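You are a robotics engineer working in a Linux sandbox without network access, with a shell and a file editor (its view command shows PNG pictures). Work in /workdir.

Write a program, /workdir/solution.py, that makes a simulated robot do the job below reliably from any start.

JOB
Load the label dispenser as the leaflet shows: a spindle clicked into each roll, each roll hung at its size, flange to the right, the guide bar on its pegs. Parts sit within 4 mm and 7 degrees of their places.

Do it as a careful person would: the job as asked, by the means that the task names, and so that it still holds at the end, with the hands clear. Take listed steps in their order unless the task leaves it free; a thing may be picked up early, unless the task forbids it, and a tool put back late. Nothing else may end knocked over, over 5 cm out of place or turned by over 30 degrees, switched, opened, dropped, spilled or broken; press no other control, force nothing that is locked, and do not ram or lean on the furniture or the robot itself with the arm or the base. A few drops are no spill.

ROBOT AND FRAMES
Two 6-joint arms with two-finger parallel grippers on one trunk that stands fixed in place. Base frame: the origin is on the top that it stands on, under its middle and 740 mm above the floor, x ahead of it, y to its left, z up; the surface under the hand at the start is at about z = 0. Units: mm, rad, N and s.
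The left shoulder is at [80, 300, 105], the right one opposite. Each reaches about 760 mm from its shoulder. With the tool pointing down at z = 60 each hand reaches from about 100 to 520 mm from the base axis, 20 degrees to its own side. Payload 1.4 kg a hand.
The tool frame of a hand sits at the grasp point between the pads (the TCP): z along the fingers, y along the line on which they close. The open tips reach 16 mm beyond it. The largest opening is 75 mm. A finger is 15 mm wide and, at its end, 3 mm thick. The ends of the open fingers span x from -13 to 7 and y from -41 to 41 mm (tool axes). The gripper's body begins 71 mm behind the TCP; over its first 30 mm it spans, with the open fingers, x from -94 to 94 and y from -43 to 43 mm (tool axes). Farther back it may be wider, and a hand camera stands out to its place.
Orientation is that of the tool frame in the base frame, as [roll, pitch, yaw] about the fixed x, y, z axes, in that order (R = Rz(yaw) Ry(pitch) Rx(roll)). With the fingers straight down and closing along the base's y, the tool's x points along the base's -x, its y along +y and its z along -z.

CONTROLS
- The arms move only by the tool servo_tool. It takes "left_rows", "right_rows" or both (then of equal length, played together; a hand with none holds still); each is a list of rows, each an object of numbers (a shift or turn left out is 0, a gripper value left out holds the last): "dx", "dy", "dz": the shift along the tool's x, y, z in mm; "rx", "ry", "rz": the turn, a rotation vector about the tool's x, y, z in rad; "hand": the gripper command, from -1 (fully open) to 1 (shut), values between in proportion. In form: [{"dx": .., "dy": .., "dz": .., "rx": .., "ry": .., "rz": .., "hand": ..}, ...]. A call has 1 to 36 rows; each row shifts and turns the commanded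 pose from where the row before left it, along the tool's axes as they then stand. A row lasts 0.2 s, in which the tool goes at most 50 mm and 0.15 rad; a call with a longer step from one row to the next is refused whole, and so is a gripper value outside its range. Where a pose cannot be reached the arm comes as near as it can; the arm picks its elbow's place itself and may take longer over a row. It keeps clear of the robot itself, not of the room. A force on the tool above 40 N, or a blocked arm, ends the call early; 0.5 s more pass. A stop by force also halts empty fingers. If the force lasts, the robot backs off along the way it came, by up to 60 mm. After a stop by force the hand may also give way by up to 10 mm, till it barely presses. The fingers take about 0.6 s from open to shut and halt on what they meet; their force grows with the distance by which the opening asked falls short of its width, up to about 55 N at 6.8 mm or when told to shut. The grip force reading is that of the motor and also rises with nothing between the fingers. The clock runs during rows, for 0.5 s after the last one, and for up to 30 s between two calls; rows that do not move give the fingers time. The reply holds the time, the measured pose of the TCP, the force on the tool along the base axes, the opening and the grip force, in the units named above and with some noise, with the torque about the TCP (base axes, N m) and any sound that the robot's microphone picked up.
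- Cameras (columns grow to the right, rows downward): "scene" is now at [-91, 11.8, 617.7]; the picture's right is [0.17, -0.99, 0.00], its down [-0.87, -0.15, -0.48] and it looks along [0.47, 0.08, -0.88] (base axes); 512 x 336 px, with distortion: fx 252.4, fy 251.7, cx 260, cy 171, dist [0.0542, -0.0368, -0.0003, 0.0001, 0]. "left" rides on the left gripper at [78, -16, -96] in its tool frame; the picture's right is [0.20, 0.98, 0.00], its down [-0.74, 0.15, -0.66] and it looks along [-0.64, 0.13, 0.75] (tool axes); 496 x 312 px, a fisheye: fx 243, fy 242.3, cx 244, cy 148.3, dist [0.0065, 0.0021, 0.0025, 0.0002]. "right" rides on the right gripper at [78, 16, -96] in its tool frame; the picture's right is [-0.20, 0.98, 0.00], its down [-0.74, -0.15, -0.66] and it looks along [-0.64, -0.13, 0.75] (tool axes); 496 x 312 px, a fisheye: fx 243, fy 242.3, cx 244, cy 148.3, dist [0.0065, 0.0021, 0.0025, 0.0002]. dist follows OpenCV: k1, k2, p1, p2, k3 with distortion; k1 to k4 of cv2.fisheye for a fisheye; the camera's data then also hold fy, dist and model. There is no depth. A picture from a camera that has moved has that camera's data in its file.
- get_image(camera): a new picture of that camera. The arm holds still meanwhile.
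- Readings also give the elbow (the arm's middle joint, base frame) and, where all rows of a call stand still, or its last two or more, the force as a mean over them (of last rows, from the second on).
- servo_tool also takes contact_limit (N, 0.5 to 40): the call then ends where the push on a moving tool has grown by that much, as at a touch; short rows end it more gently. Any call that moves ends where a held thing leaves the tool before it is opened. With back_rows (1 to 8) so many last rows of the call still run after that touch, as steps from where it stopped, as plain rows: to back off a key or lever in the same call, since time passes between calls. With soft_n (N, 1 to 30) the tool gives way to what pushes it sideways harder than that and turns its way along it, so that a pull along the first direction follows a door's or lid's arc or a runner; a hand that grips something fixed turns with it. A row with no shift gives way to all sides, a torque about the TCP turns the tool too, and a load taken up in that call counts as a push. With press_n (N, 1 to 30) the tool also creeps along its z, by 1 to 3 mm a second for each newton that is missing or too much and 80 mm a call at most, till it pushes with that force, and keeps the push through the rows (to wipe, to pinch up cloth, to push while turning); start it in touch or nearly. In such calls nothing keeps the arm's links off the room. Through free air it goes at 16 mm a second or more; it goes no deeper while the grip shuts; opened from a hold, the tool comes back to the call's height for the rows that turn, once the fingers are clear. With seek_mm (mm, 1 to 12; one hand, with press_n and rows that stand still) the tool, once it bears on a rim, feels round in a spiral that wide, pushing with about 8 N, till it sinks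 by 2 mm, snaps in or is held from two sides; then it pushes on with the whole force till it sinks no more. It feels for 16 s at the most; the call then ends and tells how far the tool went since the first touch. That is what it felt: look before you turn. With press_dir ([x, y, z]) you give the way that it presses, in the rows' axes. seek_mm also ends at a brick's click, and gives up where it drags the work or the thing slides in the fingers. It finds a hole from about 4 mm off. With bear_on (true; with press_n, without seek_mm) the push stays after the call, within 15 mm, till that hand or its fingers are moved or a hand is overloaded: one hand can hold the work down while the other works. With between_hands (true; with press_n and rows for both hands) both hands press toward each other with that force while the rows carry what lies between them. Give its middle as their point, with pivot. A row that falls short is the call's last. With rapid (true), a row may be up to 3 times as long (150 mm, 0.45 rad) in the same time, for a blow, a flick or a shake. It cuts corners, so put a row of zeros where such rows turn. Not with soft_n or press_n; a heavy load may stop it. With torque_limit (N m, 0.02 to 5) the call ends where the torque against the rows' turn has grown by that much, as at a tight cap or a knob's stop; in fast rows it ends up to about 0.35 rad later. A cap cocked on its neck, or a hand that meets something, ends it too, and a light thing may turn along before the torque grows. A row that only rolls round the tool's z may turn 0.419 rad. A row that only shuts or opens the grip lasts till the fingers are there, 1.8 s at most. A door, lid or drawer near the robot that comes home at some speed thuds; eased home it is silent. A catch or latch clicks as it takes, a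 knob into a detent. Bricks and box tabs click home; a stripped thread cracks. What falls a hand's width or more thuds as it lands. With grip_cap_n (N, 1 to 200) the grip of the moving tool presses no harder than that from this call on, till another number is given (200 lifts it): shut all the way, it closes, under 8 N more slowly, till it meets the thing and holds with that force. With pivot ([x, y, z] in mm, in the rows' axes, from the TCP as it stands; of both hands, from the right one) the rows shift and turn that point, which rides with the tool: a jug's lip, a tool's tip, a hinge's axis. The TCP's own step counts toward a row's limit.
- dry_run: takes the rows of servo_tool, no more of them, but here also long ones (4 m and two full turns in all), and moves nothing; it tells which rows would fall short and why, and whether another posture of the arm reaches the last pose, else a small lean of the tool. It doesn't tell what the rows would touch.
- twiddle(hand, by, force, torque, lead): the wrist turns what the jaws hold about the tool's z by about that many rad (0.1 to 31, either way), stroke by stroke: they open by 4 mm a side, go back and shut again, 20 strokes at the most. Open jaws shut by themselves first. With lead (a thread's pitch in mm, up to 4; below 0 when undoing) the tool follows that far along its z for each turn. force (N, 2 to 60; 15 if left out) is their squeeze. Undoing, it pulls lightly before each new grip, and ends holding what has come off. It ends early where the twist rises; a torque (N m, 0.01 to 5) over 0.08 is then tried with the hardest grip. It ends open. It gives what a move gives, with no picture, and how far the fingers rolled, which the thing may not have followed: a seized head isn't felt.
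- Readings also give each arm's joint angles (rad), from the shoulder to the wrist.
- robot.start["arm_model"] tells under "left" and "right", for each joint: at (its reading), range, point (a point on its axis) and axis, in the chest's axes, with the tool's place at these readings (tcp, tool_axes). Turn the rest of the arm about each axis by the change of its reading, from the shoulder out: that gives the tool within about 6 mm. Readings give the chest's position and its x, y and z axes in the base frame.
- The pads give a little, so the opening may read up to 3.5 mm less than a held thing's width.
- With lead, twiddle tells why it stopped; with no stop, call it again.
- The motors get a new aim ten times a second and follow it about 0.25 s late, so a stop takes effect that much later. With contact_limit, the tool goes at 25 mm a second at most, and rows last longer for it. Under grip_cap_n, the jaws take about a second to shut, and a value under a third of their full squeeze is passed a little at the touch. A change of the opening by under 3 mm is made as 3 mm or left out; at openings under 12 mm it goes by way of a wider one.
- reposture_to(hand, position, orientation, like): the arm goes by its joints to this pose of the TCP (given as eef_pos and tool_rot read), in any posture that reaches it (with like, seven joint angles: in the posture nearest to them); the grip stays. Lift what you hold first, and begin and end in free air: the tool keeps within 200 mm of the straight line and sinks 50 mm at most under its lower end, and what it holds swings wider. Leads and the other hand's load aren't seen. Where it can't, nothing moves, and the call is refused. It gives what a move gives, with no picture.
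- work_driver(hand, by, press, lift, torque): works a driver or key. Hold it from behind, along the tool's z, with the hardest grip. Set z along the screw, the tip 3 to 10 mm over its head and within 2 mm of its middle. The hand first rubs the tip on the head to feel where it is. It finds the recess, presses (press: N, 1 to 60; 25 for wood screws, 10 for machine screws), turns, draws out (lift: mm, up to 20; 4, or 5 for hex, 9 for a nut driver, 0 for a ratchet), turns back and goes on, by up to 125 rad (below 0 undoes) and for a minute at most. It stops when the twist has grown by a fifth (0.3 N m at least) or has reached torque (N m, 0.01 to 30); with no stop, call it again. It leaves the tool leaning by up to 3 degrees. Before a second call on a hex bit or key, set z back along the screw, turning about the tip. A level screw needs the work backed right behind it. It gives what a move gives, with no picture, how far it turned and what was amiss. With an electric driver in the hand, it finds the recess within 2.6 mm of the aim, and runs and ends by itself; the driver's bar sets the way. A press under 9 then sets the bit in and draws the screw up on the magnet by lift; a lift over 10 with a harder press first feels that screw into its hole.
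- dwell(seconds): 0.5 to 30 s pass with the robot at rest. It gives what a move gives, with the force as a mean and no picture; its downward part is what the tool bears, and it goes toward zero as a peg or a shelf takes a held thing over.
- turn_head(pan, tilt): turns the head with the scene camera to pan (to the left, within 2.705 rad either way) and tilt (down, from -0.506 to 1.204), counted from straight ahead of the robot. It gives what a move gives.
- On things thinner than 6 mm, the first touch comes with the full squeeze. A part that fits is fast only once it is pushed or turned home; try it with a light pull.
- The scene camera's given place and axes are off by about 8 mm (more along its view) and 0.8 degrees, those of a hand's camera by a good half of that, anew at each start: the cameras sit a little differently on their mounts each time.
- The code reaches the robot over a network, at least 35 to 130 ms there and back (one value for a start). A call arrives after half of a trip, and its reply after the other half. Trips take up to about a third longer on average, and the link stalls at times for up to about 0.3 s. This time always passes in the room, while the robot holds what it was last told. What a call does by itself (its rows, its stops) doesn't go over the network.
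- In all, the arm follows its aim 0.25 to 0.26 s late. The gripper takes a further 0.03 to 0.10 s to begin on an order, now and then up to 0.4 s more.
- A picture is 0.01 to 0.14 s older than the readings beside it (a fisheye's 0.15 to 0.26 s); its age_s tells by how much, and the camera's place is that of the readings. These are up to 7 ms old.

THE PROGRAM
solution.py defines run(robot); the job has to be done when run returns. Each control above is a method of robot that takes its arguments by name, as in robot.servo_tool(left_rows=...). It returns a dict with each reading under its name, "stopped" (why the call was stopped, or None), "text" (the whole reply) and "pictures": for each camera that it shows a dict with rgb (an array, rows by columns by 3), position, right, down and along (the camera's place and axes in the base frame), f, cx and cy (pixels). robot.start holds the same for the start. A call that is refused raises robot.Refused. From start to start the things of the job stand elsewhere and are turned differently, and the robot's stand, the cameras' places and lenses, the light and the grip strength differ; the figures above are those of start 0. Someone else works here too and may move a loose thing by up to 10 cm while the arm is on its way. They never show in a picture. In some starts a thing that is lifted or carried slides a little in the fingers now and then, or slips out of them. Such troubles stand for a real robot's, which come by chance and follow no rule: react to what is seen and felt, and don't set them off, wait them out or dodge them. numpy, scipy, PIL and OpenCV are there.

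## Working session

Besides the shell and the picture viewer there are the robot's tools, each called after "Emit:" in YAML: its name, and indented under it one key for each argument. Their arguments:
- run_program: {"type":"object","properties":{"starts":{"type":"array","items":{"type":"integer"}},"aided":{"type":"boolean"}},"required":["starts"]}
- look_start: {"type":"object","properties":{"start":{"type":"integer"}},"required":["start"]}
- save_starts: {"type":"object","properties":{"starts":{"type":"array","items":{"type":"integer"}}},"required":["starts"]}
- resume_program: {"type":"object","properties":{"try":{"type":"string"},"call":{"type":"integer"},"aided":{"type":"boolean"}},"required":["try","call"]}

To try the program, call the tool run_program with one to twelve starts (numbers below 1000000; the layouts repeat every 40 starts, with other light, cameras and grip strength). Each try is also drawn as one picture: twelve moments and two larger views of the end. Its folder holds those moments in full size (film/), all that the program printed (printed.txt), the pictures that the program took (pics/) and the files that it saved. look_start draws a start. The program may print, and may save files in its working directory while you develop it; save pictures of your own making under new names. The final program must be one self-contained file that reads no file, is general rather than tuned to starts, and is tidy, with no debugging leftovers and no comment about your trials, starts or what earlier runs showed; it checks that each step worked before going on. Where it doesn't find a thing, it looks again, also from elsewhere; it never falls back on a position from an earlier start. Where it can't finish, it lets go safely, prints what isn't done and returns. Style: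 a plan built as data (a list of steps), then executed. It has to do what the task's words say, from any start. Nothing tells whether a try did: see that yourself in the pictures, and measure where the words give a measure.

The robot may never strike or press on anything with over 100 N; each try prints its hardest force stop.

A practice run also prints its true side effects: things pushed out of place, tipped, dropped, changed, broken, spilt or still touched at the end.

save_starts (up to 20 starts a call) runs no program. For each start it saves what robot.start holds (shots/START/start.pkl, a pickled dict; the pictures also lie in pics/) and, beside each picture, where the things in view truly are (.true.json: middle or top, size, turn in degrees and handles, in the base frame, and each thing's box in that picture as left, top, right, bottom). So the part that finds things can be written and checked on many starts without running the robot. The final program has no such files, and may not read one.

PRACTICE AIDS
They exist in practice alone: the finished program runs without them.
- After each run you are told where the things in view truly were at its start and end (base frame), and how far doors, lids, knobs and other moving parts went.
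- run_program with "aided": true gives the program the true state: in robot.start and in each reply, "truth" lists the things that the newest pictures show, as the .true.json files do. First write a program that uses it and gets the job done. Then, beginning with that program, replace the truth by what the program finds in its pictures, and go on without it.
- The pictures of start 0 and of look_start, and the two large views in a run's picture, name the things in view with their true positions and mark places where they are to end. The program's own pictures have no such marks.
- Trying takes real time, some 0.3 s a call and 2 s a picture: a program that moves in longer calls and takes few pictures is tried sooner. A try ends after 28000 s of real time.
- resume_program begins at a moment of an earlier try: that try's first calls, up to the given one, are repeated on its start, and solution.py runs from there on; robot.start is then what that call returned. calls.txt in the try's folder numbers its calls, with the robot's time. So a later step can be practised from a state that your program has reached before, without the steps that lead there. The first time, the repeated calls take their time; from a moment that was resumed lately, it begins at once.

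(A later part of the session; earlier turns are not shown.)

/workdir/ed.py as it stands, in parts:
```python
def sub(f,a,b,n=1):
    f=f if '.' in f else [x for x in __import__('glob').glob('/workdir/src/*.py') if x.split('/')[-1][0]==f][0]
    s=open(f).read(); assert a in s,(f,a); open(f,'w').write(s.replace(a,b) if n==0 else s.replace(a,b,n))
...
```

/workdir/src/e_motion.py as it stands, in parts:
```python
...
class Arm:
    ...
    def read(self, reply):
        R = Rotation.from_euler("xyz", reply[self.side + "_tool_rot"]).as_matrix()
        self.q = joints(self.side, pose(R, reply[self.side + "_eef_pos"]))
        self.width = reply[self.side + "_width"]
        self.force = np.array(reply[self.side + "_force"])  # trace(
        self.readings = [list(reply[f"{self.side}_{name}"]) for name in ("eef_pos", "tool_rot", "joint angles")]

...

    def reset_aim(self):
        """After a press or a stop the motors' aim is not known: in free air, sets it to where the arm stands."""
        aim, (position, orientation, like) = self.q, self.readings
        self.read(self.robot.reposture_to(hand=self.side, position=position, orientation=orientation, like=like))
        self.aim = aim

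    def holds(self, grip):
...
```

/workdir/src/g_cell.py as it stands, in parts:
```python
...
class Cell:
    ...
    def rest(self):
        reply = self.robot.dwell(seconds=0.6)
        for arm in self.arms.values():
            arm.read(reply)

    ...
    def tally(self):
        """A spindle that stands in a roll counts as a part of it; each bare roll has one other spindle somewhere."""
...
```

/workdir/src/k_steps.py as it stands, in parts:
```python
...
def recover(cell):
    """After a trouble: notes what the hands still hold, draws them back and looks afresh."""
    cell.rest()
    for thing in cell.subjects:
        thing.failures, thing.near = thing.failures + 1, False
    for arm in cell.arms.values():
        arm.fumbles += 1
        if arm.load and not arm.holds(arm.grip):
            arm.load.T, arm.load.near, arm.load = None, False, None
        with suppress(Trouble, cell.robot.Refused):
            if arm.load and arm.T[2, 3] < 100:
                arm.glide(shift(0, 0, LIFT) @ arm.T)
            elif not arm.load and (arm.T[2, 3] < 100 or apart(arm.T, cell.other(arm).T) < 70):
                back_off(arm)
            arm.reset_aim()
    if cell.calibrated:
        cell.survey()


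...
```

```bash
cd /workdir && cat src/g_cell.py
```

```text
# ---------------------------------------------------------------- the work cell: what is where

TURNS = Rotation.random(6000, random_state=0).as_matrix()
SIGHTS = np.random.default_rng(0).uniform((-0.6, -0.5, 0.8), (0.6, -0.15, 1.2), (len(TURNS), 3))
HEAD = (0.0, 1.05)
BASE_SHAPES = (DISPENSER, LOADING_BLOCK, SPINDLE_BLOCK)
INVENTORY = [("dispenser", DISPENSER), ("loading block", LOADING_BLOCK), ("spindle block", SPINDLE_BLOCK),
             ("guide bar", BAR), *((f"{colour} roll", shape) for colour, shape in ROLLS.items()),
             *[("spindle", SPINDLE), ("cone holder", CONE), ("cone dish", DISH)] * 3]
SEARCH_PLACES = [(x, s * y) for s in (1, -1)
                 for x, y in ((400, 100), (180, 100), (250, 300), (450, 330), (300, 500), (60, 480))]
CLUTTER = [box((190, 700), (-700, 700), (0, 55)), box((60, 190), (-190, 190), (0, 55))]    # whatever may lie about
Shot = namedtuple("Shot", "camera picture arms")


def poses_with(points, at):
    """Tool poses in all orientations, each of which brings its point of the tool's frame to a place."""
    poses = np.tile(np.eye(4), (len(TURNS), 1, 1))
    poses[:, :3, :3], poses[:, :3, 3] = TURNS, at - (TURNS @ points[..., None])[..., 0]
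    return poses


def rests_at(cell, thing, T, across, along, degrees):
    """Whether the thing lies at T within so many mm across and along its z, and so many degrees."""
    if thing.T is None or cell.holder(thing):
        return False
    off = apply(inv(T), thing.T[:3, 3])
    return norm(off[:2]) < across and abs(off[2]) < along and angle_between(thing.T[:3, 2], T[:3, 2]) < degrees * DEG


class Cell:
    """The two arms, the cameras and all that is known to stand around them."""

    def __init__(self, robot):
        self.robot = robot
        self.arms = {side: Arm(robot, side) for side in BASES}
        self.things, self.fences = [Thing(*entry) for entry in INVENTORY], []
        self.head_error, self.subjects = np.eye(4), ()       # subjects: the things being worked on
        self.calibrated = self.checked = False
        self.woods = {camera: wood_tones(picture) for camera, picture in robot.start["pictures"].items()}

    def __getitem__(self, name):
        return next(thing for thing in self.things if thing.name == name)

    def other(self, arm):
        return next(a for a in self.arms.values() if a is not arm)

    def holder(self, thing):
        return next((arm for arm in self.arms.values() if arm.load is thing), None)

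    def lying(self, *but):
        """The things at rest whose place is known."""
        return [thing for thing in self.things if thing.T is not None and thing not in but and not self.holder(thing)]

    def solids(self, *but):
        return [solid for thing in self.lying(*but) for solid in thing.solids()]

    def room(self, *but, extra=()):
        """All but these things. Where one of them is seen a little under the desk, the desk goes down with it."""
        level = min([0.0] + [apply(thing.T, thing.shape.corners)[:, 2].min() for thing in but if thing.T is not None])
        return Room([DESK.moved(shift(0, 0, max(level, -3))), POST, *STAND, *self.fences, *self.solids(*but), *extra])

    def go(self, arm, q, margin=15.0):
        """Takes the arm to a posture, round whatever is in the way."""
        other = self.other(arm)
        extra = other.solids() + solids_of([(limb, other.T @ at) for limb, at in other.burden()])
        room = self.room(extra=extra + CLUTTER)
        way = route(arm, q, room, margin) or route(arm, q, room, margin / 2)
        if not way:
            raise Trouble(f"the {arm.side} arm has no free way")
        arm.trail += [arm.q, *way[:-1]]
        arm.move(way)

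    def park(self, arm):
        if np.abs(arm.q - HOME).max() > 0.1:
            self.go(arm, HOME)

    def rest(self):
        reply = self.robot.dwell(seconds=0.6)
        for arm in self.arms.values():
            arm.read(reply)

    def snap(self, camera):
        self.rest()
        picture = self.robot.get_image(camera=camera)["pictures"][camera]
        self.woods[camera] = np.vstack([self.woods[camera], wood_tones(picture)])
        return Shot(camera, picture, {side: (arm.q, arm.width) for side, arm in self.arms.items()})

    def eye(self, shot):
        if shot.camera == "scene":
            return camera_pose(shot.picture) @ self.head_error
        arm = self.arms[shot.camera]
        return arm.frames(shot.arms[arm.side][0])[4] @ arm.mount

    def view(self, shot):
        """The picture, as far as the robot itself and the fences leave it free."""
        view = View(shot.picture, self.eye(shot), commonest(self.woods[shot.camera]))
        for side, arm in self.arms.items():
            solids = arm.solids(*shot.arms[side])
            view = view.behind(solids[-len(ARM):], 8).behind(solids[:-len(ARM)], 1 if side == shot.camera else 2)
        return view.behind(STAND, 4).behind(self.fences, 4)

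    def look(self, camera):
        return self.view(self.snap(camera))

    def viewpoints(self, arm, target, distance):
        """Postures from which the hand's camera sees the target over the fingers, and how good each view is."""
        rays = unit(SIGHTS * (1, 1, 0) + EZ) @ arm.mount[:3, :3].T
        postures = arm.solve(poses_with(arm.mount[:3, 3] + distance * SIGHTS[:, 2:] * rays, target))
        slopes = -(TURNS[:, 2] * rays).sum(1)
        good = (arm.leeway(postures) > 0.08) & (slopes > 0.55)
        return postures[good], (slopes - 0.3 * SIGHTS[:, 0] ** 2)[good]

    def peer(self, arm, target, distance, unlike=(), suits=None):
        """Brings the hand's camera over the target, away from the postures in unlike; tells whether it could."""
        self.park(self.other(arm))
        postures, slopes = self.viewpoints(arm, target, distance)
        cost = np.linalg.norm((postures - arm.q) * EFFORT, axis=1) - 6 * slopes
        for q in unlike:
            cost += 4 * (np.linalg.norm(postures - q, axis=1) < 0.9)
        other = self.other(arm).solids()
        room = self.room(extra=other + CLUTTER)
        for q in postures[np.argsort(cost)]:
            camera = arm.frames(q)[4] @ arm.mount
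            eye = camera[:3, 3]
            if ((not suits or suits(camera)) and arm.clearance(q, room, OPEN, arm.burden(), 16, 15) > 15
                    and all(s.entry(eye, (target - eye)[None], 10)[0] > 1 for s in arm.solids(q)[-len(ARM):] + other)):
                self.go(arm, q)
                return True
        return False

    def unhidden(self, view, *things):
        """The view of these things, as far as the others leave it free."""
        held = [(limb, arm.T @ at) for arm in self.arms.values() if arm.load not in things for limb, at in arm.burden()]
        return view.behind(self.solids(*things), -1).behind(solids_of(held), 2)

    def supports(self, *things):
        """What these things may rest on, and cannot lie in."""
        flat = KINDS[things[0].shape].allowed is FLAT
        return Room([POST, *STAND, *self.fences,
                     *self.solids(*things, *(t for t in self.things if flat and t.shape not in BASE_SHAPES))])

    def carries(self, base, T):
        """Whether what is at T stands over the base."""
        if base.shape not in BASE_SHAPES or base.T is None or T[2, 3] < 15:
            return False
        place, corners = apply(inv(base.T), T[:3, 3])[:2], base.shape.corners[:, :2]
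        return ((corners.min(0) < place) & (place < corners.max(0))).all()

    def settle(self, thing, T):
        """Notes a new pose; what rests on the thing goes along."""
        T = aligned(thing.shape, T, thing.T)
        for rider in [rider for rider in self.lying() if self.carries(thing, rider.T)]:
            rider.T, rider.near = T @ inv(thing.T) @ rider.T, rider.near and apart(T, thing.T) < 9
        level = KINDS[thing.shape].allowed is LOOSE and T[2, 2] > np.cos(5 * DEG)
        thing.T = frame(T[:3, 3], EZ, T[:3, 1]) if level else T

    def tally(self):
        """A spindle that stands in a roll counts as a part of it; each bare roll has one other spindle somewhere."""
        spindles = [thing for thing in self.things if thing.shape is SPINDLE]
        for roll, spindle in itertools.product(self.lying(), spindles):
            if roll.shape in ROLLS.values() and rests_at(self, spindle, roll.T @ shift(0, 0, SEATED), 7, 7, 15):
                roll.shape, spindle.T = TOPPED[roll.shape.colour], None
        wanted = sum(thing.shape in ROLLS.values() for thing in self.things)
        spindles.sort(key=lambda spindle: (not self.holder(spindle), spindle.T is None, not spindle.near))
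        self.things = [thing for thing in self.things if thing not in spindles[wanted:]]
        self.things += [Thing("spindle", SPINDLE) for _ in range(wanted - len(spindles))]

    def is_other(self, thing, shape, T):
        """Whether what shows at T is a piece of a fence, or is known as another thing."""
        return (any(fence.distance(T[None, :3, 3])[0] < 10 for fence in self.fences)
                or any(apart(other.T, T) < 20 and other.shape.colours & shape.colours for other in self.lying(thing)))

    def is_remote(self, T):
        """Whether T is hardly within reach, or close against a fence."""
        return (min(norm((T[:3, 3] - base)[:2]) for base in BASES.values()) > 490
                or any(fence.distance(T[None, :3, 3])[0] < 20 for fence in self.fences))

    def find(self, view, things):
        """Gives each thing the best sighting of its kind; where two claim one place, the surer gets it."""
        view, others, claims = self.unhidden(view, *things), self.supports(*things), []
        for shape in dict.fromkeys(shape for thing in things for shape in thing.guises()):
            kind, letdowns = KINDS[shape], [T for thing in things if shape in thing.guises() for T in thing.letdowns]
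            sightings = [find_at(view, shape, place, 0.55 * kind.size, others)
                         for place in spots(view, kind.colour, kind.size, 20)]
            if shape in LOADED.values():
                sightings += [pin_down(view, shape, T, kind.allowed, known=SEEN_BEFORE) for T in letdowns]
            for score, T, _ in sightings:
                if shape.colour == "white" and self.carries(self["dispenser"], T):      # whose walls look much alike
                    score -= 0.15 if shape in LOADED.values() else 0.4
                if score > kind.least:
                    on_edge = shape in ROLLS.values() and T[2, 2] < 0.74
                    doubts = sum(apart(T, old) < 50 for old in letdowns) + 2 * self.is_remote(T) + on_edge
                    claims.append((score + 0.15 * (shape in TOPPED.values()) - 0.1 * doubts, shape, T))
        found = []
        for _, shape, T in sorted(claims, key=lambda claim: -claim[0]):
            thing = next((thing for thing in things if thing not in found and shape in thing.guises()), None)
            if thing and all(apart(T, other.T) > 27 for other in found) and not self.is_other(thing, shape, T):
                thing.shape, thing.T = shape, T
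                found.append(thing)

    def search(self, view, things):
        """Looks for these things all over the view, save against the robot and the fences, whose colours mislead."""
        plain = copy.copy(view)
        plain.depth = view.depth * (view.depth > 5e3)
        flat = [[thing] for thing in things if thing.shape in (*BASE_SHAPES, BAR)]
        small = [thing for thing in things if [thing] not in flat]
        for thing in things:
            thing.T, thing.near, thing.sought = None, False, False
        for group in flat + [small] * bool(small) + [group for group in flat if small]:
            self.find(plain, group)
        for thing in small:
            if thing.T is not None:
                self.sight(view, thing)
        self.tally()

    def sight(self, view, thing, least=0.0):
        """Measures a resting thing near its known place; tells whether it was made out there."""
        shape, kind, start = thing.shape, KINDS[thing.shape], thing.T
        view, known = self.unhidden(view, thing), SEEN_BEFORE * (thing.near and kind.allowed is LOOSE)
        if kind.allowed is FLAT:
            start = resting(shape, start[:, 3], frame(start[:3, 3], EZ, start[:3, 1])[:3, :3])
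        starts = [start, match(view, shape, start, 14)[2]]
        starts += [pose(None, 5 * heading(a)) @ start for a in around(4) if kind.allowed is FLAT and thing.near]
        best = max((pin_down(view, shape, T, kind.allowed, known=known) for T in starts), key=lambda s: s.score)
        if best.score < 0.5 or not thing.near or shape is BAR:
            rival = find_at(view, shape, start[:3, 3], 90 if shape is BAR else 30, self.supports(thing))
            best = rival if rival.score > best.score + (0.04 if shape is BAR else 0.15) * thing.near else best
        best = steadied(view, shape, best, known)
        if thing.near and kind.allowed is not FLAT:
            kept = max((pin_down(view, shape, T, spread(2, 30 / shape.radius), known=known)
                        for T in (start, match(view, shape, start, 14, False)[2])), key=lambda s: s.score)
            best = kept if kept.score > best.score - 0.06 else best
        seen = best.score > max(kind.least, least) and not self.is_other(thing, shape, best.T)
        if seen:
            self.settle(thing, best.T)
            thing.near = apart(view.T, best.T) < 330 and best.score > kind.least + 0.1 * (not thing.near)
        trace(*[] if 'cone' in thing.name else ["  sight"], thing.name, best.score, best.T[:3, 3], round(angle_between(best.T[:3, 2], EZ) / DEG), lambda: err(thing, best.T))
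        return seen

    def shown(self, view, thing):
        """Which part of the thing the view would show."""
        points = apply(thing.T, thing.shape.outline(apply(inv(thing.T), view.T[:3, 3]))[:, :3])
        return self.unhidden(view, thing).shows(points).mean()

    def hides(self, view, thing):
        """Whether the view shows too little of a small thing to tell anything."""
        return thing.shape not in BASE_SHAPES and self.shown(view, thing) < 0.25

    def vanished(self, view, thing):
        """Whether the view shows the thing's place without it."""
        return self.shown(view, thing) > 0.5 and match(self.unhidden(view, thing), thing.shape, thing.T, 9)[1] < 0.15

    def watch(self, arm, target):
        """Looks with the hand's camera: measures what the hand holds, the target, and what lies around it."""
        view = self.look(arm.side)
        if arm.load:
            self.measure(view, arm)
        for thing in self.lying():
            if thing is target:
                if not (arm.load and self.hides(view, thing)) and not self.sight(view, thing):
                    raise thing.lost("is not where it was")
            elif apart(thing.T, target.T) < (220 if thing.shape in BASE_SHAPES else 130):
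                if self.vanished(view, thing) or (not thing.near and self.shown(view, thing) > 0.6):
                    self.sight(view, thing, 0.5)
                elif self.carries(thing, target.T) and self.shown(view, thing) > (0.25 if target.shape is BAR else 0.4):
                    self.sight(view, thing, 0.6)
        return view

    def measure(self, view, holder):
        """How the held thing sits between the holder's fingers; it may have slid, or swung about their pads."""
        shape, anchor = holder.load.shape, holder.grip.anchor
        view, pad, start = self.unhidden(view, holder.load), holder.T @ shift(*PAD), holder.T @ anchor
        slide, swing = (2, 2) if shape is BAR else (4, 8)       # little of the bar is in view

        def fitted(T, degrees):
            return pin_down(view, shape, T, spread((slide, 1.5, slide), (1, degrees, 1), pad, T[:3, 3]), False, HELD)

        swung = sorted((match(view, shape, pad @ turn(a * DEG * EY) @ inv(pad) @ start, 10, False)
                        for a in range(-96, 97, 12)), key=lambda guess: -guess[0])
        best = max((fitted(T, swing) for T in (start, match(view, shape, start, 8, False)[2])), key=lambda s: s.score)
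        for rival in (fitted(T, 8) for _, _, T in swung[:4] if best.score < 0.75):
            best = rival if rival.score > best.score + 0.08 else best
        T = inv(holder.T) @ aligned(shape, best.T, start)
        trace("  in hand", best.score, gap(T, anchor) * [1, 1, 1, 57, 57, 57], lambda: err(holder.load, best.T))
        if best.score < 0.48:
            raise Trouble(f"the {holder.load.name} is not made out in the {holder.side} hand")
        holder.grip = Grip(T, holder.grip.width)
        holder.grip.anchor = frame(T[:3, 3] * (1, 0, 1), T[:3, 2] * (1, 0, 1)) if differs(T, anchor, 6, 5) else anchor

    def clings(self, arm, thing, left_at):
        """Whether the thing has come along with one of the opened fingers, from where it was left."""
        view, shape = self.unhidden(self.look(arm.side), thing), thing.shape
        guesses = [left_at] + [arm.T @ shift(0, aside) @ arm.grip.T for aside in (-4, 4)]
        guesses = [match(view, shape, T, 3, False)[2] for T in guesses]
        stays, *comes = (pin_down(view, shape, T, spread(2, 2), False, SEEN_BEFORE).score for T in guesses)
        trace("  clings?", stays, max(comes))
        return max(comes) > max(stays + 0.15, 0.6)

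    def follow(self, view, base):
        """Notes it if the base has been pushed aside with what rests on it; if it is not near by, searches for it."""
        old, near, riders = base.T, base.near, [rider for rider in self.lying() if self.carries(base, rider.T)]
        cargo = [solid.moved(inv(old)) for rider in riders for solid in rider.solids()]
        whole = Shape(base.shape.solids + cargo, [base.shape.edges], base.shape.marks)
        free = self.unhidden(view, base, *riders)
        guesses = sorted((match(free, whole, old @ turn(a * DEG * EZ), 125) for a in range(-30, 31, 6)),
                         key=lambda guess: -guess[0])
        starts = [old] + [match(free, whole, T, 4)[2] for _, _, T in guesses[:4]]
        best = max((pin_down(free, whole, T, FLAT) for T in starts), key=lambda s: s.score * min(s.seen, 0.6))
        new = best.T if best.score > 0.42 else None
        trace("  follow", base.name, best.score, gap(best.T, old)[[0, 1, 5]] * [1, 1, 57])
        if not riders and (new is None or base.sought):
            self.search(view, [base])
            new, base.T, base.near = base.T, old, near
        if new is not None and differs(aligned(base.shape, new, old), old, 9, 4):
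            self.settle(base, new)
            base.near = False

    def survey(self):
        """Checks all resting things from the head, and searches for those that are gone."""
        for arm in self.arms.values():
            self.park(arm)
        view = self.look("scene")
        for base in self.lying():
            if base.shape in BASE_SHAPES:
                self.follow(view, base)
        gone = [thing for thing in self.things if not self.holder(thing) and (
            thing.T is None or not (thing.shape in BASE_SHAPES or self.still_there(view, thing)))]
        if any(len(thing.guises()) > 1 for thing in gone):
            gone += [thing for thing in self.lying(*gone) if thing.shape is SPINDLE and not thing.near]
        self.search(view, gone)

    def still_there(self, view, thing):
        old, near = thing.T, thing.near
        if thing.sought or self.carries(self["dispenser"], old):
            return not thing.sought
        if self.shown(view, thing) < 0.5:
            return near or not thing.failures
        seen = self.sight(view, thing)
        if seen and near and apart(old, thing.T) < 9:
            thing.T, thing.near = old, True
        return seen

    def hunt(self, thing):
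        """Looks for the thing from the head, then with the hands all over the desk."""
        self.survey()
        for x, y in SEARCH_PLACES:
            arm = self.arms["left" if y > 0 else "right"]
            with suppress(Trouble):
                if thing.T is None and self.peer(arm, np.array([x, y, 0]), 330):
                    self.search(self.look(arm.side), [thing])
        if thing.T is None:
            raise Trouble(f"the {thing.name} is not to be found")

    def inspect(self, thing, riders=(), spot=(0, 0, 0), suits=None):
        """Has the nearer hand, or after troubles also the other, look at a spot of the thing and at its riders."""
        free, target = [arm for arm in self.arms.values() if not arm.load], apply(thing.T, spot)
        arms = sorted(free or self.arms.values(), key=lambda arm: norm(target - BASES[arm.side]),
                      reverse=thing.failures % 3 == 2)
        distance = 260 if thing.shape in (*BASE_SHAPES, BAR) else 200
        arm = next((arm for arm in arms if self.peer(arm, target, distance, thing.viewed[-2:], suits)), None)
        if not arm:
            raise thing.lost("seems to lie where no camera gets near")
        thing.viewed.append(arm.q)
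        view = self.watch(arm, thing)
        for rider in riders:
            rider.near = rider.T is not None and self.sight(view, rider)
        return view

    def confirm(self, *things):
        """Takes a close look at the first of these things that needs one; tells whether there was such a one."""
        for thing in things:
            if not thing.near and not self.holder(thing):
                if thing.T is None:
                    self.hunt(thing)
                self.inspect(thing)
                return True
        return False
```

```bash
cd /workdir && cat src/b_vision.py src/c_things.py; cat fin.py
```

```text
# ---------------------------------------------------------------- pictures

WOOD = np.array([0.39, 0.60, 0.0])      # the desk's log red/green, log green/blue and log light

# How much a pixel speaks for a colour (1 or more: fully; -1 or less: against), from its two tints and its light.
COLOURS = {
    "desk": lambda a, b, light: np.minimum((a - 0.23) / 0.05, (b - 0.27) / 0.06),
    "orange": lambda a, b, light: np.minimum((a - np.minimum(0.52, 0.25 + 0.42 * b)) / 0.06, (b - a / 3) / 0.08),
    "red": lambda a, b, light: np.minimum((a - np.maximum(1.5 * b, 0) - 0.12) / 0.15, (0.4 - b) / 0.12),
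    "blue": lambda a, b, light: np.maximum((-0.22 - a - b) / 0.15,
                                           np.minimum(np.maximum((a - b - 0.15) / 0.1, (-1.1 - light) / 0.2), 0)),
    "grey": lambda a, b, light: (0.3 - np.abs(a + b - 0.05)) / 0.12,
    "white": lambda a, b, light: np.minimum((0.3 - np.abs(a + b - 0.1)) / 0.12, (light + 0.35) / 0.4),
    "black": lambda a, b, light: np.minimum((0.4 - np.abs(a + b - 0.12)) / 0.15, (-0.15 - light) / 0.3),
    "pine": lambda a, b, light: np.maximum(np.minimum(np.minimum(0.27 - a, b - 0.19), 0.13 - a + 0.4 * b) / 0.04,
                                           np.minimum(np.maximum(a - b + 0.02, 0.27 - b) / 0.08, 0)),
    "card": lambda a, b, light: (a - 0.13) / 0.08,
    "hole": lambda a, b, light: (0.1 - light) / 0.3,
}


def sample(image, uv, outside=0):
    shape = uv.shape[:-1]
    uv = uv.reshape(-1, 2).astype(np.float32)
    uv = np.vstack([uv, np.zeros((512 - len(uv) % 512, 2), np.float32)]).reshape(-1, 512, 2)
    got = cv2.remap(image, uv, None, cv2.INTER_LINEAR, borderValue=outside)
    return got.reshape((-1,) + image.shape[2:])[:int(np.prod(shape))].reshape(shape + image.shape[2:])


def camera_pose(picture):
    axes = np.column_stack([picture["right"], picture["down"], picture["along"]])
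    return pose(Rotation.from_matrix(axes).as_matrix(), picture["position"])


def tones_of(picture):
    """Each pixel's two tints and its light."""
    log = np.log(cv2.GaussianBlur(np.asarray(picture["rgb"], np.float32), (0, 0), 0.6) + 8)
    return np.dstack([log[..., 0] - log[..., 1], log[..., 1] - log[..., 2], log[..., 1]])


def wood_tones(picture):
    """A sample of the picture's tones that may be those of the desk's wood."""
    tones = tones_of(picture)[::6, ::6]
    return tones[(np.abs(tones[..., :2] - WOOD[:2]) < (0.35, 0.3)).all(-1)]


def commonest(tones):
    """The tone that most of these are near: for the wood, it tells the camera's colour cast."""
    tone = np.median(tones, axis=0)
    return np.median(tones[(np.abs(tones - tone)[:, :2] < (0.14, 0.24)).all(-1)], axis=0)


class View:
    """One picture with its lens. T is the camera's pose; depth holds how far each pixel sees unhindered."""

    def __init__(self, picture, T, wood):
        self.T = T
        self.f = np.array([picture["f"], picture.get("fy", picture["f"])])
        self.c = np.array([picture["cx"], picture["cy"]])
        self.k = np.array(picture["dist"], float)
        self.fisheye = picture["model"] == "fisheye"
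        self.rgb = cv2.GaussianBlur(np.asarray(picture["rgb"], np.float32), (0, 0), 0.6)
        self.size = np.array(self.rgb.shape[1::-1])
        self.rays = self.rays_of(np.moveaxis(np.indices(self.size), 0, -1).transpose(1, 0, 2))
        self.depth = np.pad(1e4 * (self.rays[2:-2, 2:-2, 2] > np.cos(59 * DEG)), 2).astype(np.float32)
        self.tones = np.moveaxis(tones_of(picture) - wood + WOOD, -1, 0)
        self.glare = np.where((self.rgb[..., 0] > 246) & (self.tones[1] > 0.2), 0.45, -1).astype(np.float32)
        self.maps = {}

    def like(self, colour):
        if colour not in self.maps:
            self.maps[colour] = np.clip(COLOURS[colour](*self.tones), -1, 1).astype(np.float32)
        return self.maps[colour]

    def may_be(self, colour):
        """As like, but with some credit where glare has clipped the red by which orange differs from wood."""
        return np.maximum(self.like(colour), self.glare) if colour == "orange" else self.like(colour)

    def bend(self, t):
        k, t2 = self.k, t * t
        return 1 + t2 * (k[0] + t2 * (k[1] + (t2 * (k[2] + t2 * k[3]) if self.fisheye else 0)))

    def rays_of(self, uv):
        """The directions of these pixels, in the camera's frame."""
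        d = (np.asarray(uv, float) - self.c) / self.f
        t = r = np.maximum(np.linalg.norm(d, axis=-1), 1e-9)
        for _ in range(4):
            t = r / self.bend(t)
        t = t if self.fisheye else np.arctan(t)
        return np.concatenate([d * (np.sin(t) / r)[..., None], np.cos(t)[..., None]], -1)

    def pixels(self, points):
        X = apply(inv(self.T), points)
        r = np.maximum(np.hypot(X[..., 0], X[..., 1]), 1e-9)
        t = np.arctan2(r, X[..., 2])
        t = t if self.fisheye else np.tan(np.minimum(t, 1.0))
        return X[..., :2] * (t * self.bend(t) / r)[..., None] * self.f + self.c

    def shows(self, points):
        return sample(self.depth, self.pixels(points)) > np.linalg.norm(points - self.T[:3, 3], axis=-1)

    def window(self, points, border):
        uv = self.pixels(points)
        return (np.clip(uv.min(0) - border, 0, self.size).astype(int),
                np.clip(uv.max(0) + border + 1, 0, self.size).astype(int))

    def behind(self, solids, grow):
        """This view, with nothing seen behind these solids, grown by so many mm."""
        view = copy.copy(self)
        view.depth = depth = self.depth.copy()
        for solid in solids:
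            c = solid.corners
            (u0, v0), (u1, v1) = self.window((c[:, None] + c[::3]).reshape(-1, 3) / 2, 6 + 2 * grow)
            rays = self.rays[v0:v1:2, u0:u1:2]
            if rays.size:
                found = solid.moved(inv(self.T)).entry(np.zeros(3), rays.reshape(-1, 3), grow)
                found = np.where(found > 0, found, np.inf).reshape(rays.shape[:2]).repeat(2, 0).repeat(2, 1)
                depth[v0:v1, u0:u1] = np.minimum(depth[v0:v1, u0:u1], found[:v1 - v0, :u1 - u0])
        return view


def match(view, shape, T, reach, level=True):
    """Slides the shape's coloured picture at T by up to reach (mm) to where it suits best.

    Gives the area that speaks for it there, less that of its colour close around it; the share of its unhidden area
    that this is; and the pose: at the same height if level, else at the same distance from the camera."""
    eye, distance = view.T[:3, 3], apart(T, view.T)
    scale = view.f[0] / distance
    rim = int(2 + 5 * scale)
    lo, hi = view.window(apply(T, shape.corners), rim + 1)
    stride = int(np.sqrt(np.prod(hi - lo) / 2500)) + 1
    rays = view.rays[lo[1]:hi[1]:stride, lo[0]:hi[0]:stride]
    if not rays.size:
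        return 0.0, 0.0, T
    local, bodies = inv(T) @ view.T, shape.solids + shape.marks
    hits = np.array([b.entry(local[:3, 3], rays.reshape(-1, 3) @ local[:3, :3].T) for b in bodies])
    inside = np.isfinite(hits.min(0)).reshape(rays.shape[:2])
    colours = np.array([b.colour for b in bodies])[hits.argmin(0)].reshape(inside.shape)
    n = int(reach * scale) + 1
    wide = np.arange(lo[1] - n, hi[1] + n), np.arange(lo[0] - n, hi[0] + n)
    wide = np.ix_(np.clip(wide[0], 0, view.size[1] - 1), np.clip(wide[1], 0, view.size[0] - 1))
    free = (view.depth[wide] > distance - 12).astype(np.float32)

    def covered(image, mask):
        stamp = np.zeros((hi - lo)[::-1], np.float32)
        stamp[::stride, ::stride] = mask * (stride / scale) ** 2
        return cv2.matchTemplate(image, stamp, cv2.TM_CCORR)

    outside = ndimage.distance_transform_edt(~inside) * stride
    score = sum(covered(view.may_be(c)[wide] * free, inside & (colours == c)) for c in set(colours[inside]))
    score = score - covered(np.maximum(view.like(shape.colour)[wide], 0) * (view.depth[wide] > 5e3),
                            (outside > 1.5) & (outside <= rim))
    whole, steps = inside.sum() * (stride / scale) ** 2 + 1e-6, np.arange(-n, n + 1)
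    v, u = np.unravel_index(np.argmax(score - 0.03 * whole * np.hypot(steps, steps[:, None]) / n), score.shape)
    ray = view.T[:3, :3] @ view.rays_of(view.pixels(T[:3, 3]) + (u - n, v - n))
    length = (T[2, 3] - eye[2]) / ray[2] if level and ray[2] < -0.2 else distance
    share = score[v, u] / max(covered(free, inside)[v, u], 0.4 * whole)
    return float(score[v, u]), float(share), pose(T[:3, :3], eye + ray * length)


def edge_peaks(view, uv, normal, reach):
    """Offsets along the normals, and strengths from 0 to 1, of the colour steps near these pixels."""
    steps = np.arange(-reach - 1.5, reach + 1.6, 0.5)
    spots = uv[:, None] + steps[:, None] * normal[:, None]
    along = normal[:, None, ::-1] * (1, -1)
    colours = sum(sample(view.rgb, spots + k * along) for k in (-1, 0, 1)) / 3
    change, hue = colours[:, 4:] - colours[:, :-4], unit(colours[:, 2:-2] + 8)
    g = np.sqrt(9 * (change ** 2).sum(2) - 8 * (change * hue).sum(2) ** 2)   # a shadow leaves the hue as it is
    left, mid, right = g[:, :-2], g[:, 1:-1], g[:, 2:]
    peak = (mid > left) & (mid >= right)
    offsets = steps[3:-3] + 0.25 * (left - right) / np.minimum(left + right - 2 * mid, -1e-6) * peak
    contrast = mid / (colours.mean(axis=(1, 2))[:, None] + 25)
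    return offsets, np.clip((contrast - 0.07) / 0.3, 0, 1) * peak * np.sqrt(mid / (g.max(1, keepdims=True) + 1e-6))


EDGE_DOUBT = 0.25       # by how many mm a thing may look larger or smaller than it is
Fit = namedtuple("Fit", "T support seen information")


def fit(view, shape, T, spread, blurs=(3, 2, 1.4, 1, 0.8, 0.7)):
    """Lays the shape's edges on the picture's, from T on. spread (6 x 6) says how far the pose may be from T."""
    prior, start, swell = block_diag(np.linalg.inv(spread), EDGE_DOUBT ** -2), T, 0.0
    for blur in blurs:
        edges = shape.outline(apply(inv(T), view.T[:3, 3]))
        shown = view.shows(apply(T, edges[:, :3]))
        if shown.sum() < 12:
            return Fit(start, 0.0, 0.0, np.zeros((6, 6)))
        points, ways = edges[shown, :3] * (1 + swell * shape.stretch), edges[shown, 3:]
        uv = view.pixels(apply(T, points))
        normal = unit((view.pixels(apply(T, points + 0.5 * ways)) - uv)[:, ::-1] * (1, -1))
        offsets, strength = edge_peaks(view, uv, normal, np.ceil(2.5 * blur))
        J = np.stack([((view.pixels(apply(nudge(T, d[:6]), points * (1 + d[6] * shape.stretch))) - uv) * normal).sum(1)
                      / d.max() for d in np.diag([0.1] * 3 + [0.001] * 3 + [0.05])], 1)
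        step = np.zeros(7)
        for _ in range(6):
            weights = strength * np.exp(-0.5 * ((offsets - (J @ step)[:, None]) / blur) ** 2)
            total = weights.sum(1)
            trust = total / (total + 0.15)
            weighted = J.T * trust / (2 * blur) ** 2
            aim = (weights * offsets).sum(1) / (total + 1e-9)
            step = np.linalg.solve(weighted @ J + prior, weighted @ aim - prior @ np.r_[gap(T, start), swell])
        T, swell = nudge(T, step[:6]), swell + step[6]
    H = weighted @ J
    information = H[:6, :6] - np.outer(H[6, :6], H[6, :6]) / (H + prior)[6, 6]
    return Fit(T, float(trust.mean()), float(shown.mean()), information)


def spread(mm, degrees, axes=np.eye(4), place=None):
    """A pose's uncertainty: so many mm along, and degrees about, the axes of a frame.

    With the pose's place given, those axes run through the frame's origin, else through the pose's own."""
    effect = np.kron(np.eye(2), axes[:3, :3])
    if place is not None:
        effect[:3, 3:] = np.cross(axes[:3, :3].T, place - axes[:3, 3]).T
    return effect @ np.diag(np.r_[np.ones(3) * mm, np.ones(3) * degrees * DEG] ** 2) @ effect.T


# ---------------------------------------------------------------- the things of the job

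SIZES = {"white": "M", "black": "L", "blue": "XL"}
ROLL_RADIUS, ROLL_HALF, BAR_HALF, PLATE = 28.0, 10.0, 6.0, 10.5
SEATED = 2.0            # how far a clicked spindle's middle lies from its roll's, toward the flange
SLOT_PITCH, SLOT_HEIGHT, PEG = 72.0, 51.5, np.array([108.0, -40.0, 14.6])
HOLE_PITCH, BLOCK_HEIGHT = 80.0, 18.0
BAR_END, PEG_TOP = 118.0, 33.0
BAR_HOLES = np.outer((-1, 1), PEG[0] * EX)
ON_PEGS = shift(0, PEG[1], PEG[2] + BAR_HALF)


def spindle_solids(z=0.0):
    """Upper stub, flange, lower stub, barrel and the barrel's chamfer."""
    return [Drum(r0, z0 + z, r1, z1 + z, "orange") for r0, z0, r1, z1 in (
        (5.8, 11, 5.8, 25.5), (20, 8.2, 20, 11), (5.8, -25.5, 5.8, -10), (11.8, -7.6, 11.8, 8.2), (9, -10, 11.8, -7.6))]


def roll_shape(colour, spindle=()):
    rings = [circle(0, 0, z, r) for z in (-ROLL_HALF, ROLL_HALF) for r in (14, 12)]
    core = Drum(14, -ROLL_HALF - 0.1, 14, ROLL_HALF + 0.1, "card")
    return Shape([Drum(ROLL_RADIUS, -ROLL_HALF, ROLL_RADIUS, ROLL_HALF, colour), *spindle[:3]], rings, [core])


def block_shape(half, hole):
    xs, ys, places = (-115, 115), (-half, half), (-HOLE_PITCH, 0, HOLE_PITCH)
    return Shape([box(xs, ys, (0, BLOCK_HEIGHT), "pine")],
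                 [rectangle(xs, ys, z, 6) for z in (0, BLOCK_HEIGHT)]
                 + [circle(x, 0, BLOCK_HEIGHT, hole) for x in places],
                 [Drum(hole, 1, hole, BLOCK_HEIGHT + 0.1, "hole", x) for x in places])


def bar_shape():
    xs, ys, zs = (-BAR_END, BAR_END), (-7, 7), (-BAR_HALF, BAR_HALF)
    return Shape([box(xs, ys, zs, "red")],
                 [rectangle(xs, ys, z) for z in zs] + [circle(x, 0, z, 3.2) for x in (-PEG[0], PEG[0]) for z in zs]
                 + [line((x, y, zs[0]), (x, y, zs[1])) for x in xs for y in ys], girth=(BAR_END, 7, 7))


def dispenser_shape():
    """Origin under the middle slot; x runs from M to XL, y from the labels to the back."""
    plate, label = ((-125, 125), (-70, 45)), (-70, -50.6)
    half = [(28, PLATE), (16, 63), (9.2, 63), (6.4, 57.5), (6.4, 45.6)]       # of a wall: from its foot into its notch
    profile = half + [(-y, z) for y, z in half[::-1]]
    solids, marks = [box(*plate, (0, PLATE), "grey")], []
    edges = [rectangle(*plate, z, 6) for z in (0, PLATE)]
    for slot, colour in zip((-SLOT_PITCH, 0, SLOT_PITCH), SIZES):
        edges.append(rectangle((slot - 20, slot + 20), label, PLATE))
        marks.append(box((slot - 20, slot + 20), label, (1, PLATE + 0.1), colour))
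        for side in (-1, 1):
            xs = slot + side * 13.5, slot + side * 18.5
            edges += [chain([(x, y, z) for y, z in profile], 4) for x in xs]
            edges += [line((xs[0], y, z), (xs[1], y, z), 5) for y, z in profile[1:-1]]
            solids += [Solid([(x, s * y, z) for x in xs for y, z in half + [(6.4, PLATE)]], "grey") for s in (-1, 1)]
            solids.append(box(xs, (-8, 8), (PLATE, half[-1][1]), "grey"))
    for x in (-PEG[0], PEG[0]):
        solids += [Drum(7.5, PLATE, 7.5, PEG[2], "grey", x, PEG[1]), Drum(2.8, PEG[2], 2.8, PEG_TOP, "grey", x, PEG[1])]
    return Shape(solids, edges, marks)


SPINDLE = Shape(spindle_solids())
ROLLS = {colour: roll_shape(colour) for colour in SIZES}
TOPPED = {colour: roll_shape(colour, spindle_solids(SEATED + 1)) for colour in SIZES}      # the spindle stands loose
LOADED = {colour: roll_shape(colour, spindle_solids(SEATED)) for colour in SIZES}
LOADING_BLOCK, SPINDLE_BLOCK = block_shape(33, 10), block_shape(22, 7)
BAR, DISPENSER = bar_shape(), dispenser_shape()
CONE, DISH = Shape([Drum(17.5, -21, 14, 21, "white")]), Shape([Drum(29, -5.5, 29, 5.5, "grey")])


class Thing:
    """T is its pose, None while that is unknown; near tells whether a hand's camera has confirmed it."""

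    def __init__(self, name, shape, T=None):
        self.name, self.shape, self.T, self.near, self.sought = name, shape, T, False, False
        self.failures, self.viewed = 0, []      # troubles with it; postures from which it was inspected
        self.letdowns = []                      # poses at which it was taken to be, but was not found

    def solids(self):
        return [solid.moved(self.T) for solid in self.shape.solids]

    def guises(self):
        """The shapes in which it may turn up: a spindle that has not clicked may drop into a roll, or out of it."""
        pair = ROLLS.get(self.shape.colour), TOPPED.get(self.shape.colour)
        return pair if self.shape in pair else (self.shape,)

    def lost(self, how):
        self.letdowns.append(self.T)
        self.near, self.sought = False, not self.near
        return Trouble(f"the {self.name} {how}")


def aligned(shape, T, like):
    """Of the poses in which the shape looks as at T, the one nearest to like."""
    if shape in (BAR, LOADING_BLOCK, SPINDLE_BLOCK):
        return T if T[:3, 0] @ like[:3, 0] > 0 else T @ turn(np.pi * EZ)
    flipped = shape in ROLLS.values() and T[:3, 2] @ like[:3, 2] < -0.2
    return frame(T[:3, 3], -T[:3, 2] if flipped else T[:3, 2], like[:3, 1]) if shape.drums == shape.solids else T


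def differs(A, B, mm, degrees):
    return apart(A, B) > mm or norm(turn_of(inv(A) @ B)) > degrees * DEG


import glob,re,ast,builtins,symtable
s=''.join(open(f).read() for f in sorted(glob.glob('/workdir/src/*.py')))
s=''.join(l for l in s.splitlines(True) if 'trace(' not in l)
s=re.sub(r'\n{4,}','\n\n\n',s).rstrip('\n')+'\n'
open('/workdir/solution.py','w').write(s); open('/workdir/final.py','w').write(s)
t=ast.parse(s); top=symtable.symtable(s,'s','exec')
defined={x.get_name() for x in top.get_symbols() if x.is_assigned() or x.is_imported() or x.is_namespace()}
used=set()
def walk(tb):
    for x in tb.get_symbols():
        if x.is_global() and x.is_referenced(): used.add(x.get_name())
        elif tb.get_type()=='function' and x.is_local() and not x.is_referenced() and not x.get_name().startswith(('_','.')) and not any(x.get_name() in [y.get_name() for y in c.get_symbols()] for c in tb.get_children()): print('unused local',tb.get_name(),x.get_name())
    for c in tb.get_children(): walk(c)
walk(top)
print('undefined',used-defined-set(dir(builtins)))
print('unused',defined-used)
attrs=[n for n in ast.walk(t) if isinstance(n,ast.Attribute)]
loaded={n.attr for n in attrs if isinstance(n.ctx,ast.Load)}
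print('attrs never read',{n.attr for n in attrs}-loaded)
print('methods unused',{f.name for c in ast.walk(t) if isinstance(c,ast.ClassDef) for f in c.body if isinstance(f,ast.FunctionDef)}-loaded)
print('long',[i+1 for i,l in enumerate(s.split('\n')) if len(l)>120], 'lines',s.count('\n'))
for i,l in enumerate(s.split('\n')):
    if re.match(r'(def |class |@|# ----)',l) and i>3:
        L=s.split('\n')
        if not (L[i-1]=='' and L[i-2]=='') and not L[i-1].startswith('@') and not L[i-2].startswith('# ---'): print('blank',i+1,l)
```

```bash
cd /workdir && cat > /tmp/e.py <<'EOF'
from ed import *
sub('d' if 'def reset_aim' in open('/workdir/src/d_arm.py').read() else 'e','''        self.read(self.robot.reposture_to(hand=self.side, position=position, orientation=orientation, like=like))
        self.aim = aim
''','''        with suppress(self.robot.Refused):
            self.read(self.robot.reposture_to(hand=self.side, position=position, orientation=orientation, like=like))
        self.aim = aim
''')
sub('k','''    cell.rest()
    for thing in cell.subjects:
''','''    cell.rest()
    cell.tally()
    for thing in cell.subjects:
''')
EOF
PYTHONPATH=/workdir python3 /tmp/e.py; grep -n "guide bar" runs/049_start87/trace.txt | head -40; cat dev.py | head -80
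```

```text
41:[181s c76 p76]   sight guide bar 0.74 [169.65  32.41   5.95] 0 err [ 0.7 -0.6 -0.1] t0
289:[799s c515 p515] == put the guide bar on its pegs
290:[811s c519 p519]   sight guide bar 0.91 [168.03  33.39   6.04] 0 err [-1.   0.4  0. ] t0
291:[811s c519 p519] == put the guide bar on its pegs
292:[811s c519 p519] guide bar take L w14z6t-30x-110 tilt30 c3.1
293:[822s c523 p523]   sight guide bar 0.81 [164.9   18.58   3.13] 1 err [ -4.1 -14.4  -2.9] t0
294:[822s c523 p523] == put the guide bar on its pegs
295:[822s c523 p523] guide bar take L w14z6t-30x-110 tilt29 c2.1
296:[825s c526 p526]   sight guide bar 0.83 [164.7   19.32   2.59] 1 err [ -4.3 -13.7  -3.4] t0
299:[838s c535 p535] == put the guide bar on its pegs
300:[838s c535 p535] guide bar put L w14z10t-29x-108 tilt29 c2.2
369:[1010s c657 p542] TROUBLE the guide bar stops 13 mm above its place
373:[1021s c664 p664] == put the guide bar on its pegs
375:[1028s c667 p667] == put the guide bar on its pegs
376:[1028s c667 p667] guide bar put L w14z7t-30x-109 tilt30 c2.0
379:[1040s c671 p671] == put the guide bar on its pegs
380:[1040s c671 p671] guide bar put L w14z13t-29x-108 tilt29 c4.1
398:[1097s c697 p679] TROUBLE the guide bar stops 18 mm above its place
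402:[1108s c704 p704] == put the guide bar on its pegs
408:[1135s c718 p718] == put the guide bar on its pegs
409:[1146s c722 p722]   sight guide bar 0.8 [426.34 423.96   5.92] 0 err [-1.7  4.  -0.1] t0
410:[1146s c722 p722] == put the guide bar on its pegs
411:[1146s c722 p722] guide bar take L w14z6t-30x-110 tilt30 c3.4
412:[1158s c727 p727]   sight guide bar 0.79 [427.89 421.39  10.89] 0 err [-0.1  1.4  4.9] t0
413:[1158s c727 p727] == put the guide bar on its pegs
414:[1158s c727 p727] guide bar take L w14z6t-30x-110 tilt30 c1.9
415:[1160s c729 p729]   sight guide bar 0.8 [427.96 421.27  10.95] 1 err [-0.   1.3  4.9] t0
418:[1173s c739 p739] == put the guide bar on its pegs
419:[1173s c739 p739] guide bar put L w14z7t-31x-111 tilt31 c2.0
442:[1238s c780 p780]   sight guide bar 0.46 [293.76  23.93  24.17] 0 err [ 0.8 -1.1  3.2] t0
448:[1250s c786 p786]   sight guide bar 0.91 [292.23  28.34  24.05] 0 err [-0.8  3.3  3. ] t0
import pickle,json,os,sys,glob,time
np.set_printoptions(precision=2, suppress=True, linewidth=170)
def start(i): return pickle.load(open(f'/workdir/shots/{i}/start.pkl','rb'))
def truth(i,cam='scene'): return json.load(open(f'/workdir/shots/{i}/pics/000_{cam}.true.json'))['things']
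def picture(f):
    f=f[:-4] if f.endswith('.png') else f
    p=json.load(open(f+'.json')); p['rgb']=cv2.imread(f+'.png')[...,::-1].copy(); return p
def draw(view,shape,T,s=3,im=None,col=(0,255,0),raw=None):
    if im is None: im=cv2.resize(np.clip(view.rgb,0,255).astype(np.uint8)[...,::-1],None,fx=s,fy=s,interpolation=cv2.INTER_CUBIC)
    P=apply(T,shape.outline(apply(inv(T),view.T[:3,3]))[:,:3]); P=P[view.shows(P)]
    for u in view.pixels(P): cv2.circle(im,tuple(((u+.5)*s-.5).round().astype(int).tolist()),1 if s>2 else 0,col,-1)
    return im
def crop(view,shape,T,s=6,w=50,h=42,both=True):
    u=view.pixels(T[:3,3]).round().astype(int); u=np.clip(u,[w,h],view.size-[w,h])
    a=cv2.resize(np.clip(view.rgb,0,255).astype(np.uint8)[...,::-1],None,fx=s,fy=s,interpolation=cv2.INTER_CUBIC); b=draw(view,shape,T,s,a.copy())
    return np.vstack([i[(u[1]-h)*s:(u[1]+h)*s,(u[0]-w)*s:(u[0]+w)*s] for i in ((a,b) if both else (b,))])
def grid(ims,cols):
    h=max(i.shape[0] for i in ims); w=max(i.shape[1] for i in ims)
    ims=[cv2.copyMakeBorder(i,0,h-i.shape[0],0,w-i.shape[1],0) for i in ims]
    while len(ims)%cols: ims.append(np.zeros_like(ims[0]))
    return np.vstack([np.hstack(ims[i:i+cols]) for i in range(0,len(ims),cols)])
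sys.path.insert(0,'/workdir')
CLOCK=dict(t=0,n=0,pic=0); LOG=None
def trace(*a):
    a=[x() if callable(x) else x for x in a]
    if 'cone' in str(a[0]): return
    print(f"[{CLOCK['t']:.0f}s c{CLOCK['n']} p{CLOCK['pic']}]",*[round(x,2) if isinstance(x,float) else x for x in a],file=LOG,flush=True)
def mark(cell,step):
    dump(cell,f"cell_{CLOCK['n']}.pkl"); return '== '+step.text
TRUTH=[]
def true(name,near=None):
    L=[t for t in TRUTH if name in t['name']]
    return min(L,key=lambda t:0 if near is None else norm(np.array(t['centre'])-near)) if L else None
def err(thing,T):
    t=true(thing.name.split()[-1] if 'block' not in thing.name else thing.name,T[:3,3]) if thing.name!='spindle' else true('roll spindle',T[:3,3])
    if thing.name.endswith('roll'): t=true('label roll',T[:3,3])
    if thing.name=='dispenser': t=true('dispenser base'); T=T@shift(0,-12.5,32)
    if 'block' in thing.name: T=T@shift(0,0,9)
    return f"err {(T[:3,3]-t['centre']).round(1)} t{t['tilt']}" if t else ''
class Counted:
    def __init__(s,r): s.r=r; s.start=r.start; s.Refused=r.Refused
    def __getattr__(s,k):
        def f(**a):
            x=getattr(s.r,k)(**a); CLOCK['n']+=1; CLOCK['t']=x.get('time_s',CLOCK['t'])
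            if k=='get_image': CLOCK['pic']=CLOCK['n']
            if 'truth' in x: TRUTH[:]=x['truth'] if isinstance(x['truth'],list) else x['truth']['things']
            if 'heard' in x['text'] or 'sound' in x['text'] or x['stopped']: trace('    TEXT',x['stopped'],[l for l in x['text'].split('\n') if 'sound' in l or 'heard' in l])
            odd=[l for l in x['text'].split('\n') if 'short' in l]
            if odd: trace('    ODD',odd)
            return x
        return f
_snap=Cell.snap
def _snap2(s,camera):
    x=_snap(s,camera)
    if LOG: dump(s,f"shot_{CLOCK['n']}.pkl",shot=(x.camera,x.arms))
    return x
Cell.snap=_snap2
def dump(cell,name,**more):
    d=dict(arms={s:{k:v for k,v in vars(a).items() if k not in('robot','load','grip')}|{'grip':a.grip and (a.grip.T,a.grip.width),'anchor':a.grip and a.grip.anchor}|{'load':cell.things.index(a.load) if a.load else None} for s,a in cell.arms.items()},
      things=[(t.name,shape_name(t.shape),{k:v for k,v in vars(t).items() if k not in('name','shape')}) for t in cell.things],fences=[f.corners for f in cell.fences],
      rest={k:v for k,v in vars(cell).items() if k not in('robot','arms','things','fences','subjects')},**more)
    pickle.dump(d,open(name,'wb'))
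def shapes():
    return dict(SPINDLE=SPINDLE,LB=LOADING_BLOCK,SB=SPINDLE_BLOCK,BAR=BAR,D=DISPENSER,CONE=CONE,DISH=DISH,**ROLLS,**{'L'+k:v for k,v in LOADED.items()},**{'T'+k:v for k,v in TOPPED.items()})
def shape_name(s): return [k for k,v in shapes().items() if v is s][0]
def undump(name,robot=None):
    d=pickle.load(open(name,'rb')); c=Cell.__new__(Cell); c.robot=robot; c.subjects=(); vars(c).update(d['rest']); c.fences=[Solid(f) for f in d['fences']]; c.things=[]; c.arms={}
    for n,s,v in d['things']:
        t=Thing(n,shapes()[s],v['T']); vars(t).update(v); c.things.append(t)
    for s,v in d['arms'].items():
        a=Arm.__new__(Arm); vars(a).update(dict(fumbles=0,balks=[],trail=[])|v); a.robot=robot; a.grip=a.grip and Grip(*a.grip); a.grip and setattr(a.grip,'anchor',v.get('anchor',a.grip.T)); a.load=None if a.load is None else c.things[a.load]; c.arms[s]=a
    return c,d
def gname(g): return f"w{g.width:.0f}z{apply(inv(g.T),PAD)[2]:.0f}t{np.arctan2(g.T[0,2],-g.T[2,2])/DEG:.0f}"+(f"x{apply(inv(g.T),PAD)[0]:.0f}" if g.width==14 else '')
def say(cell,thing,step):
    if step is None: return 'NOWAY'
    if isinstance(step,Meeting): return f"pass>{cell.other(step.giver).side[0].upper()} {gname(step.taken)} c{step.cost:.1f}"
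    return f"{'put' if cell.holder(thing) else 'take'} {step.arm.side[0].upper()} {gname(step.grip)} tilt{angle_between(step.T[:3,2],-EZ)/DEG:.0f} c{step.cost:.1f}"
def shot(run,n):
    """cell and view of picture n (call count as in the trace)"""
    d0=f'/workdir/runs/{run}/'; c,d=undump(d0+f'shot_{n}.pkl'); cam,arms=d['shot']
```

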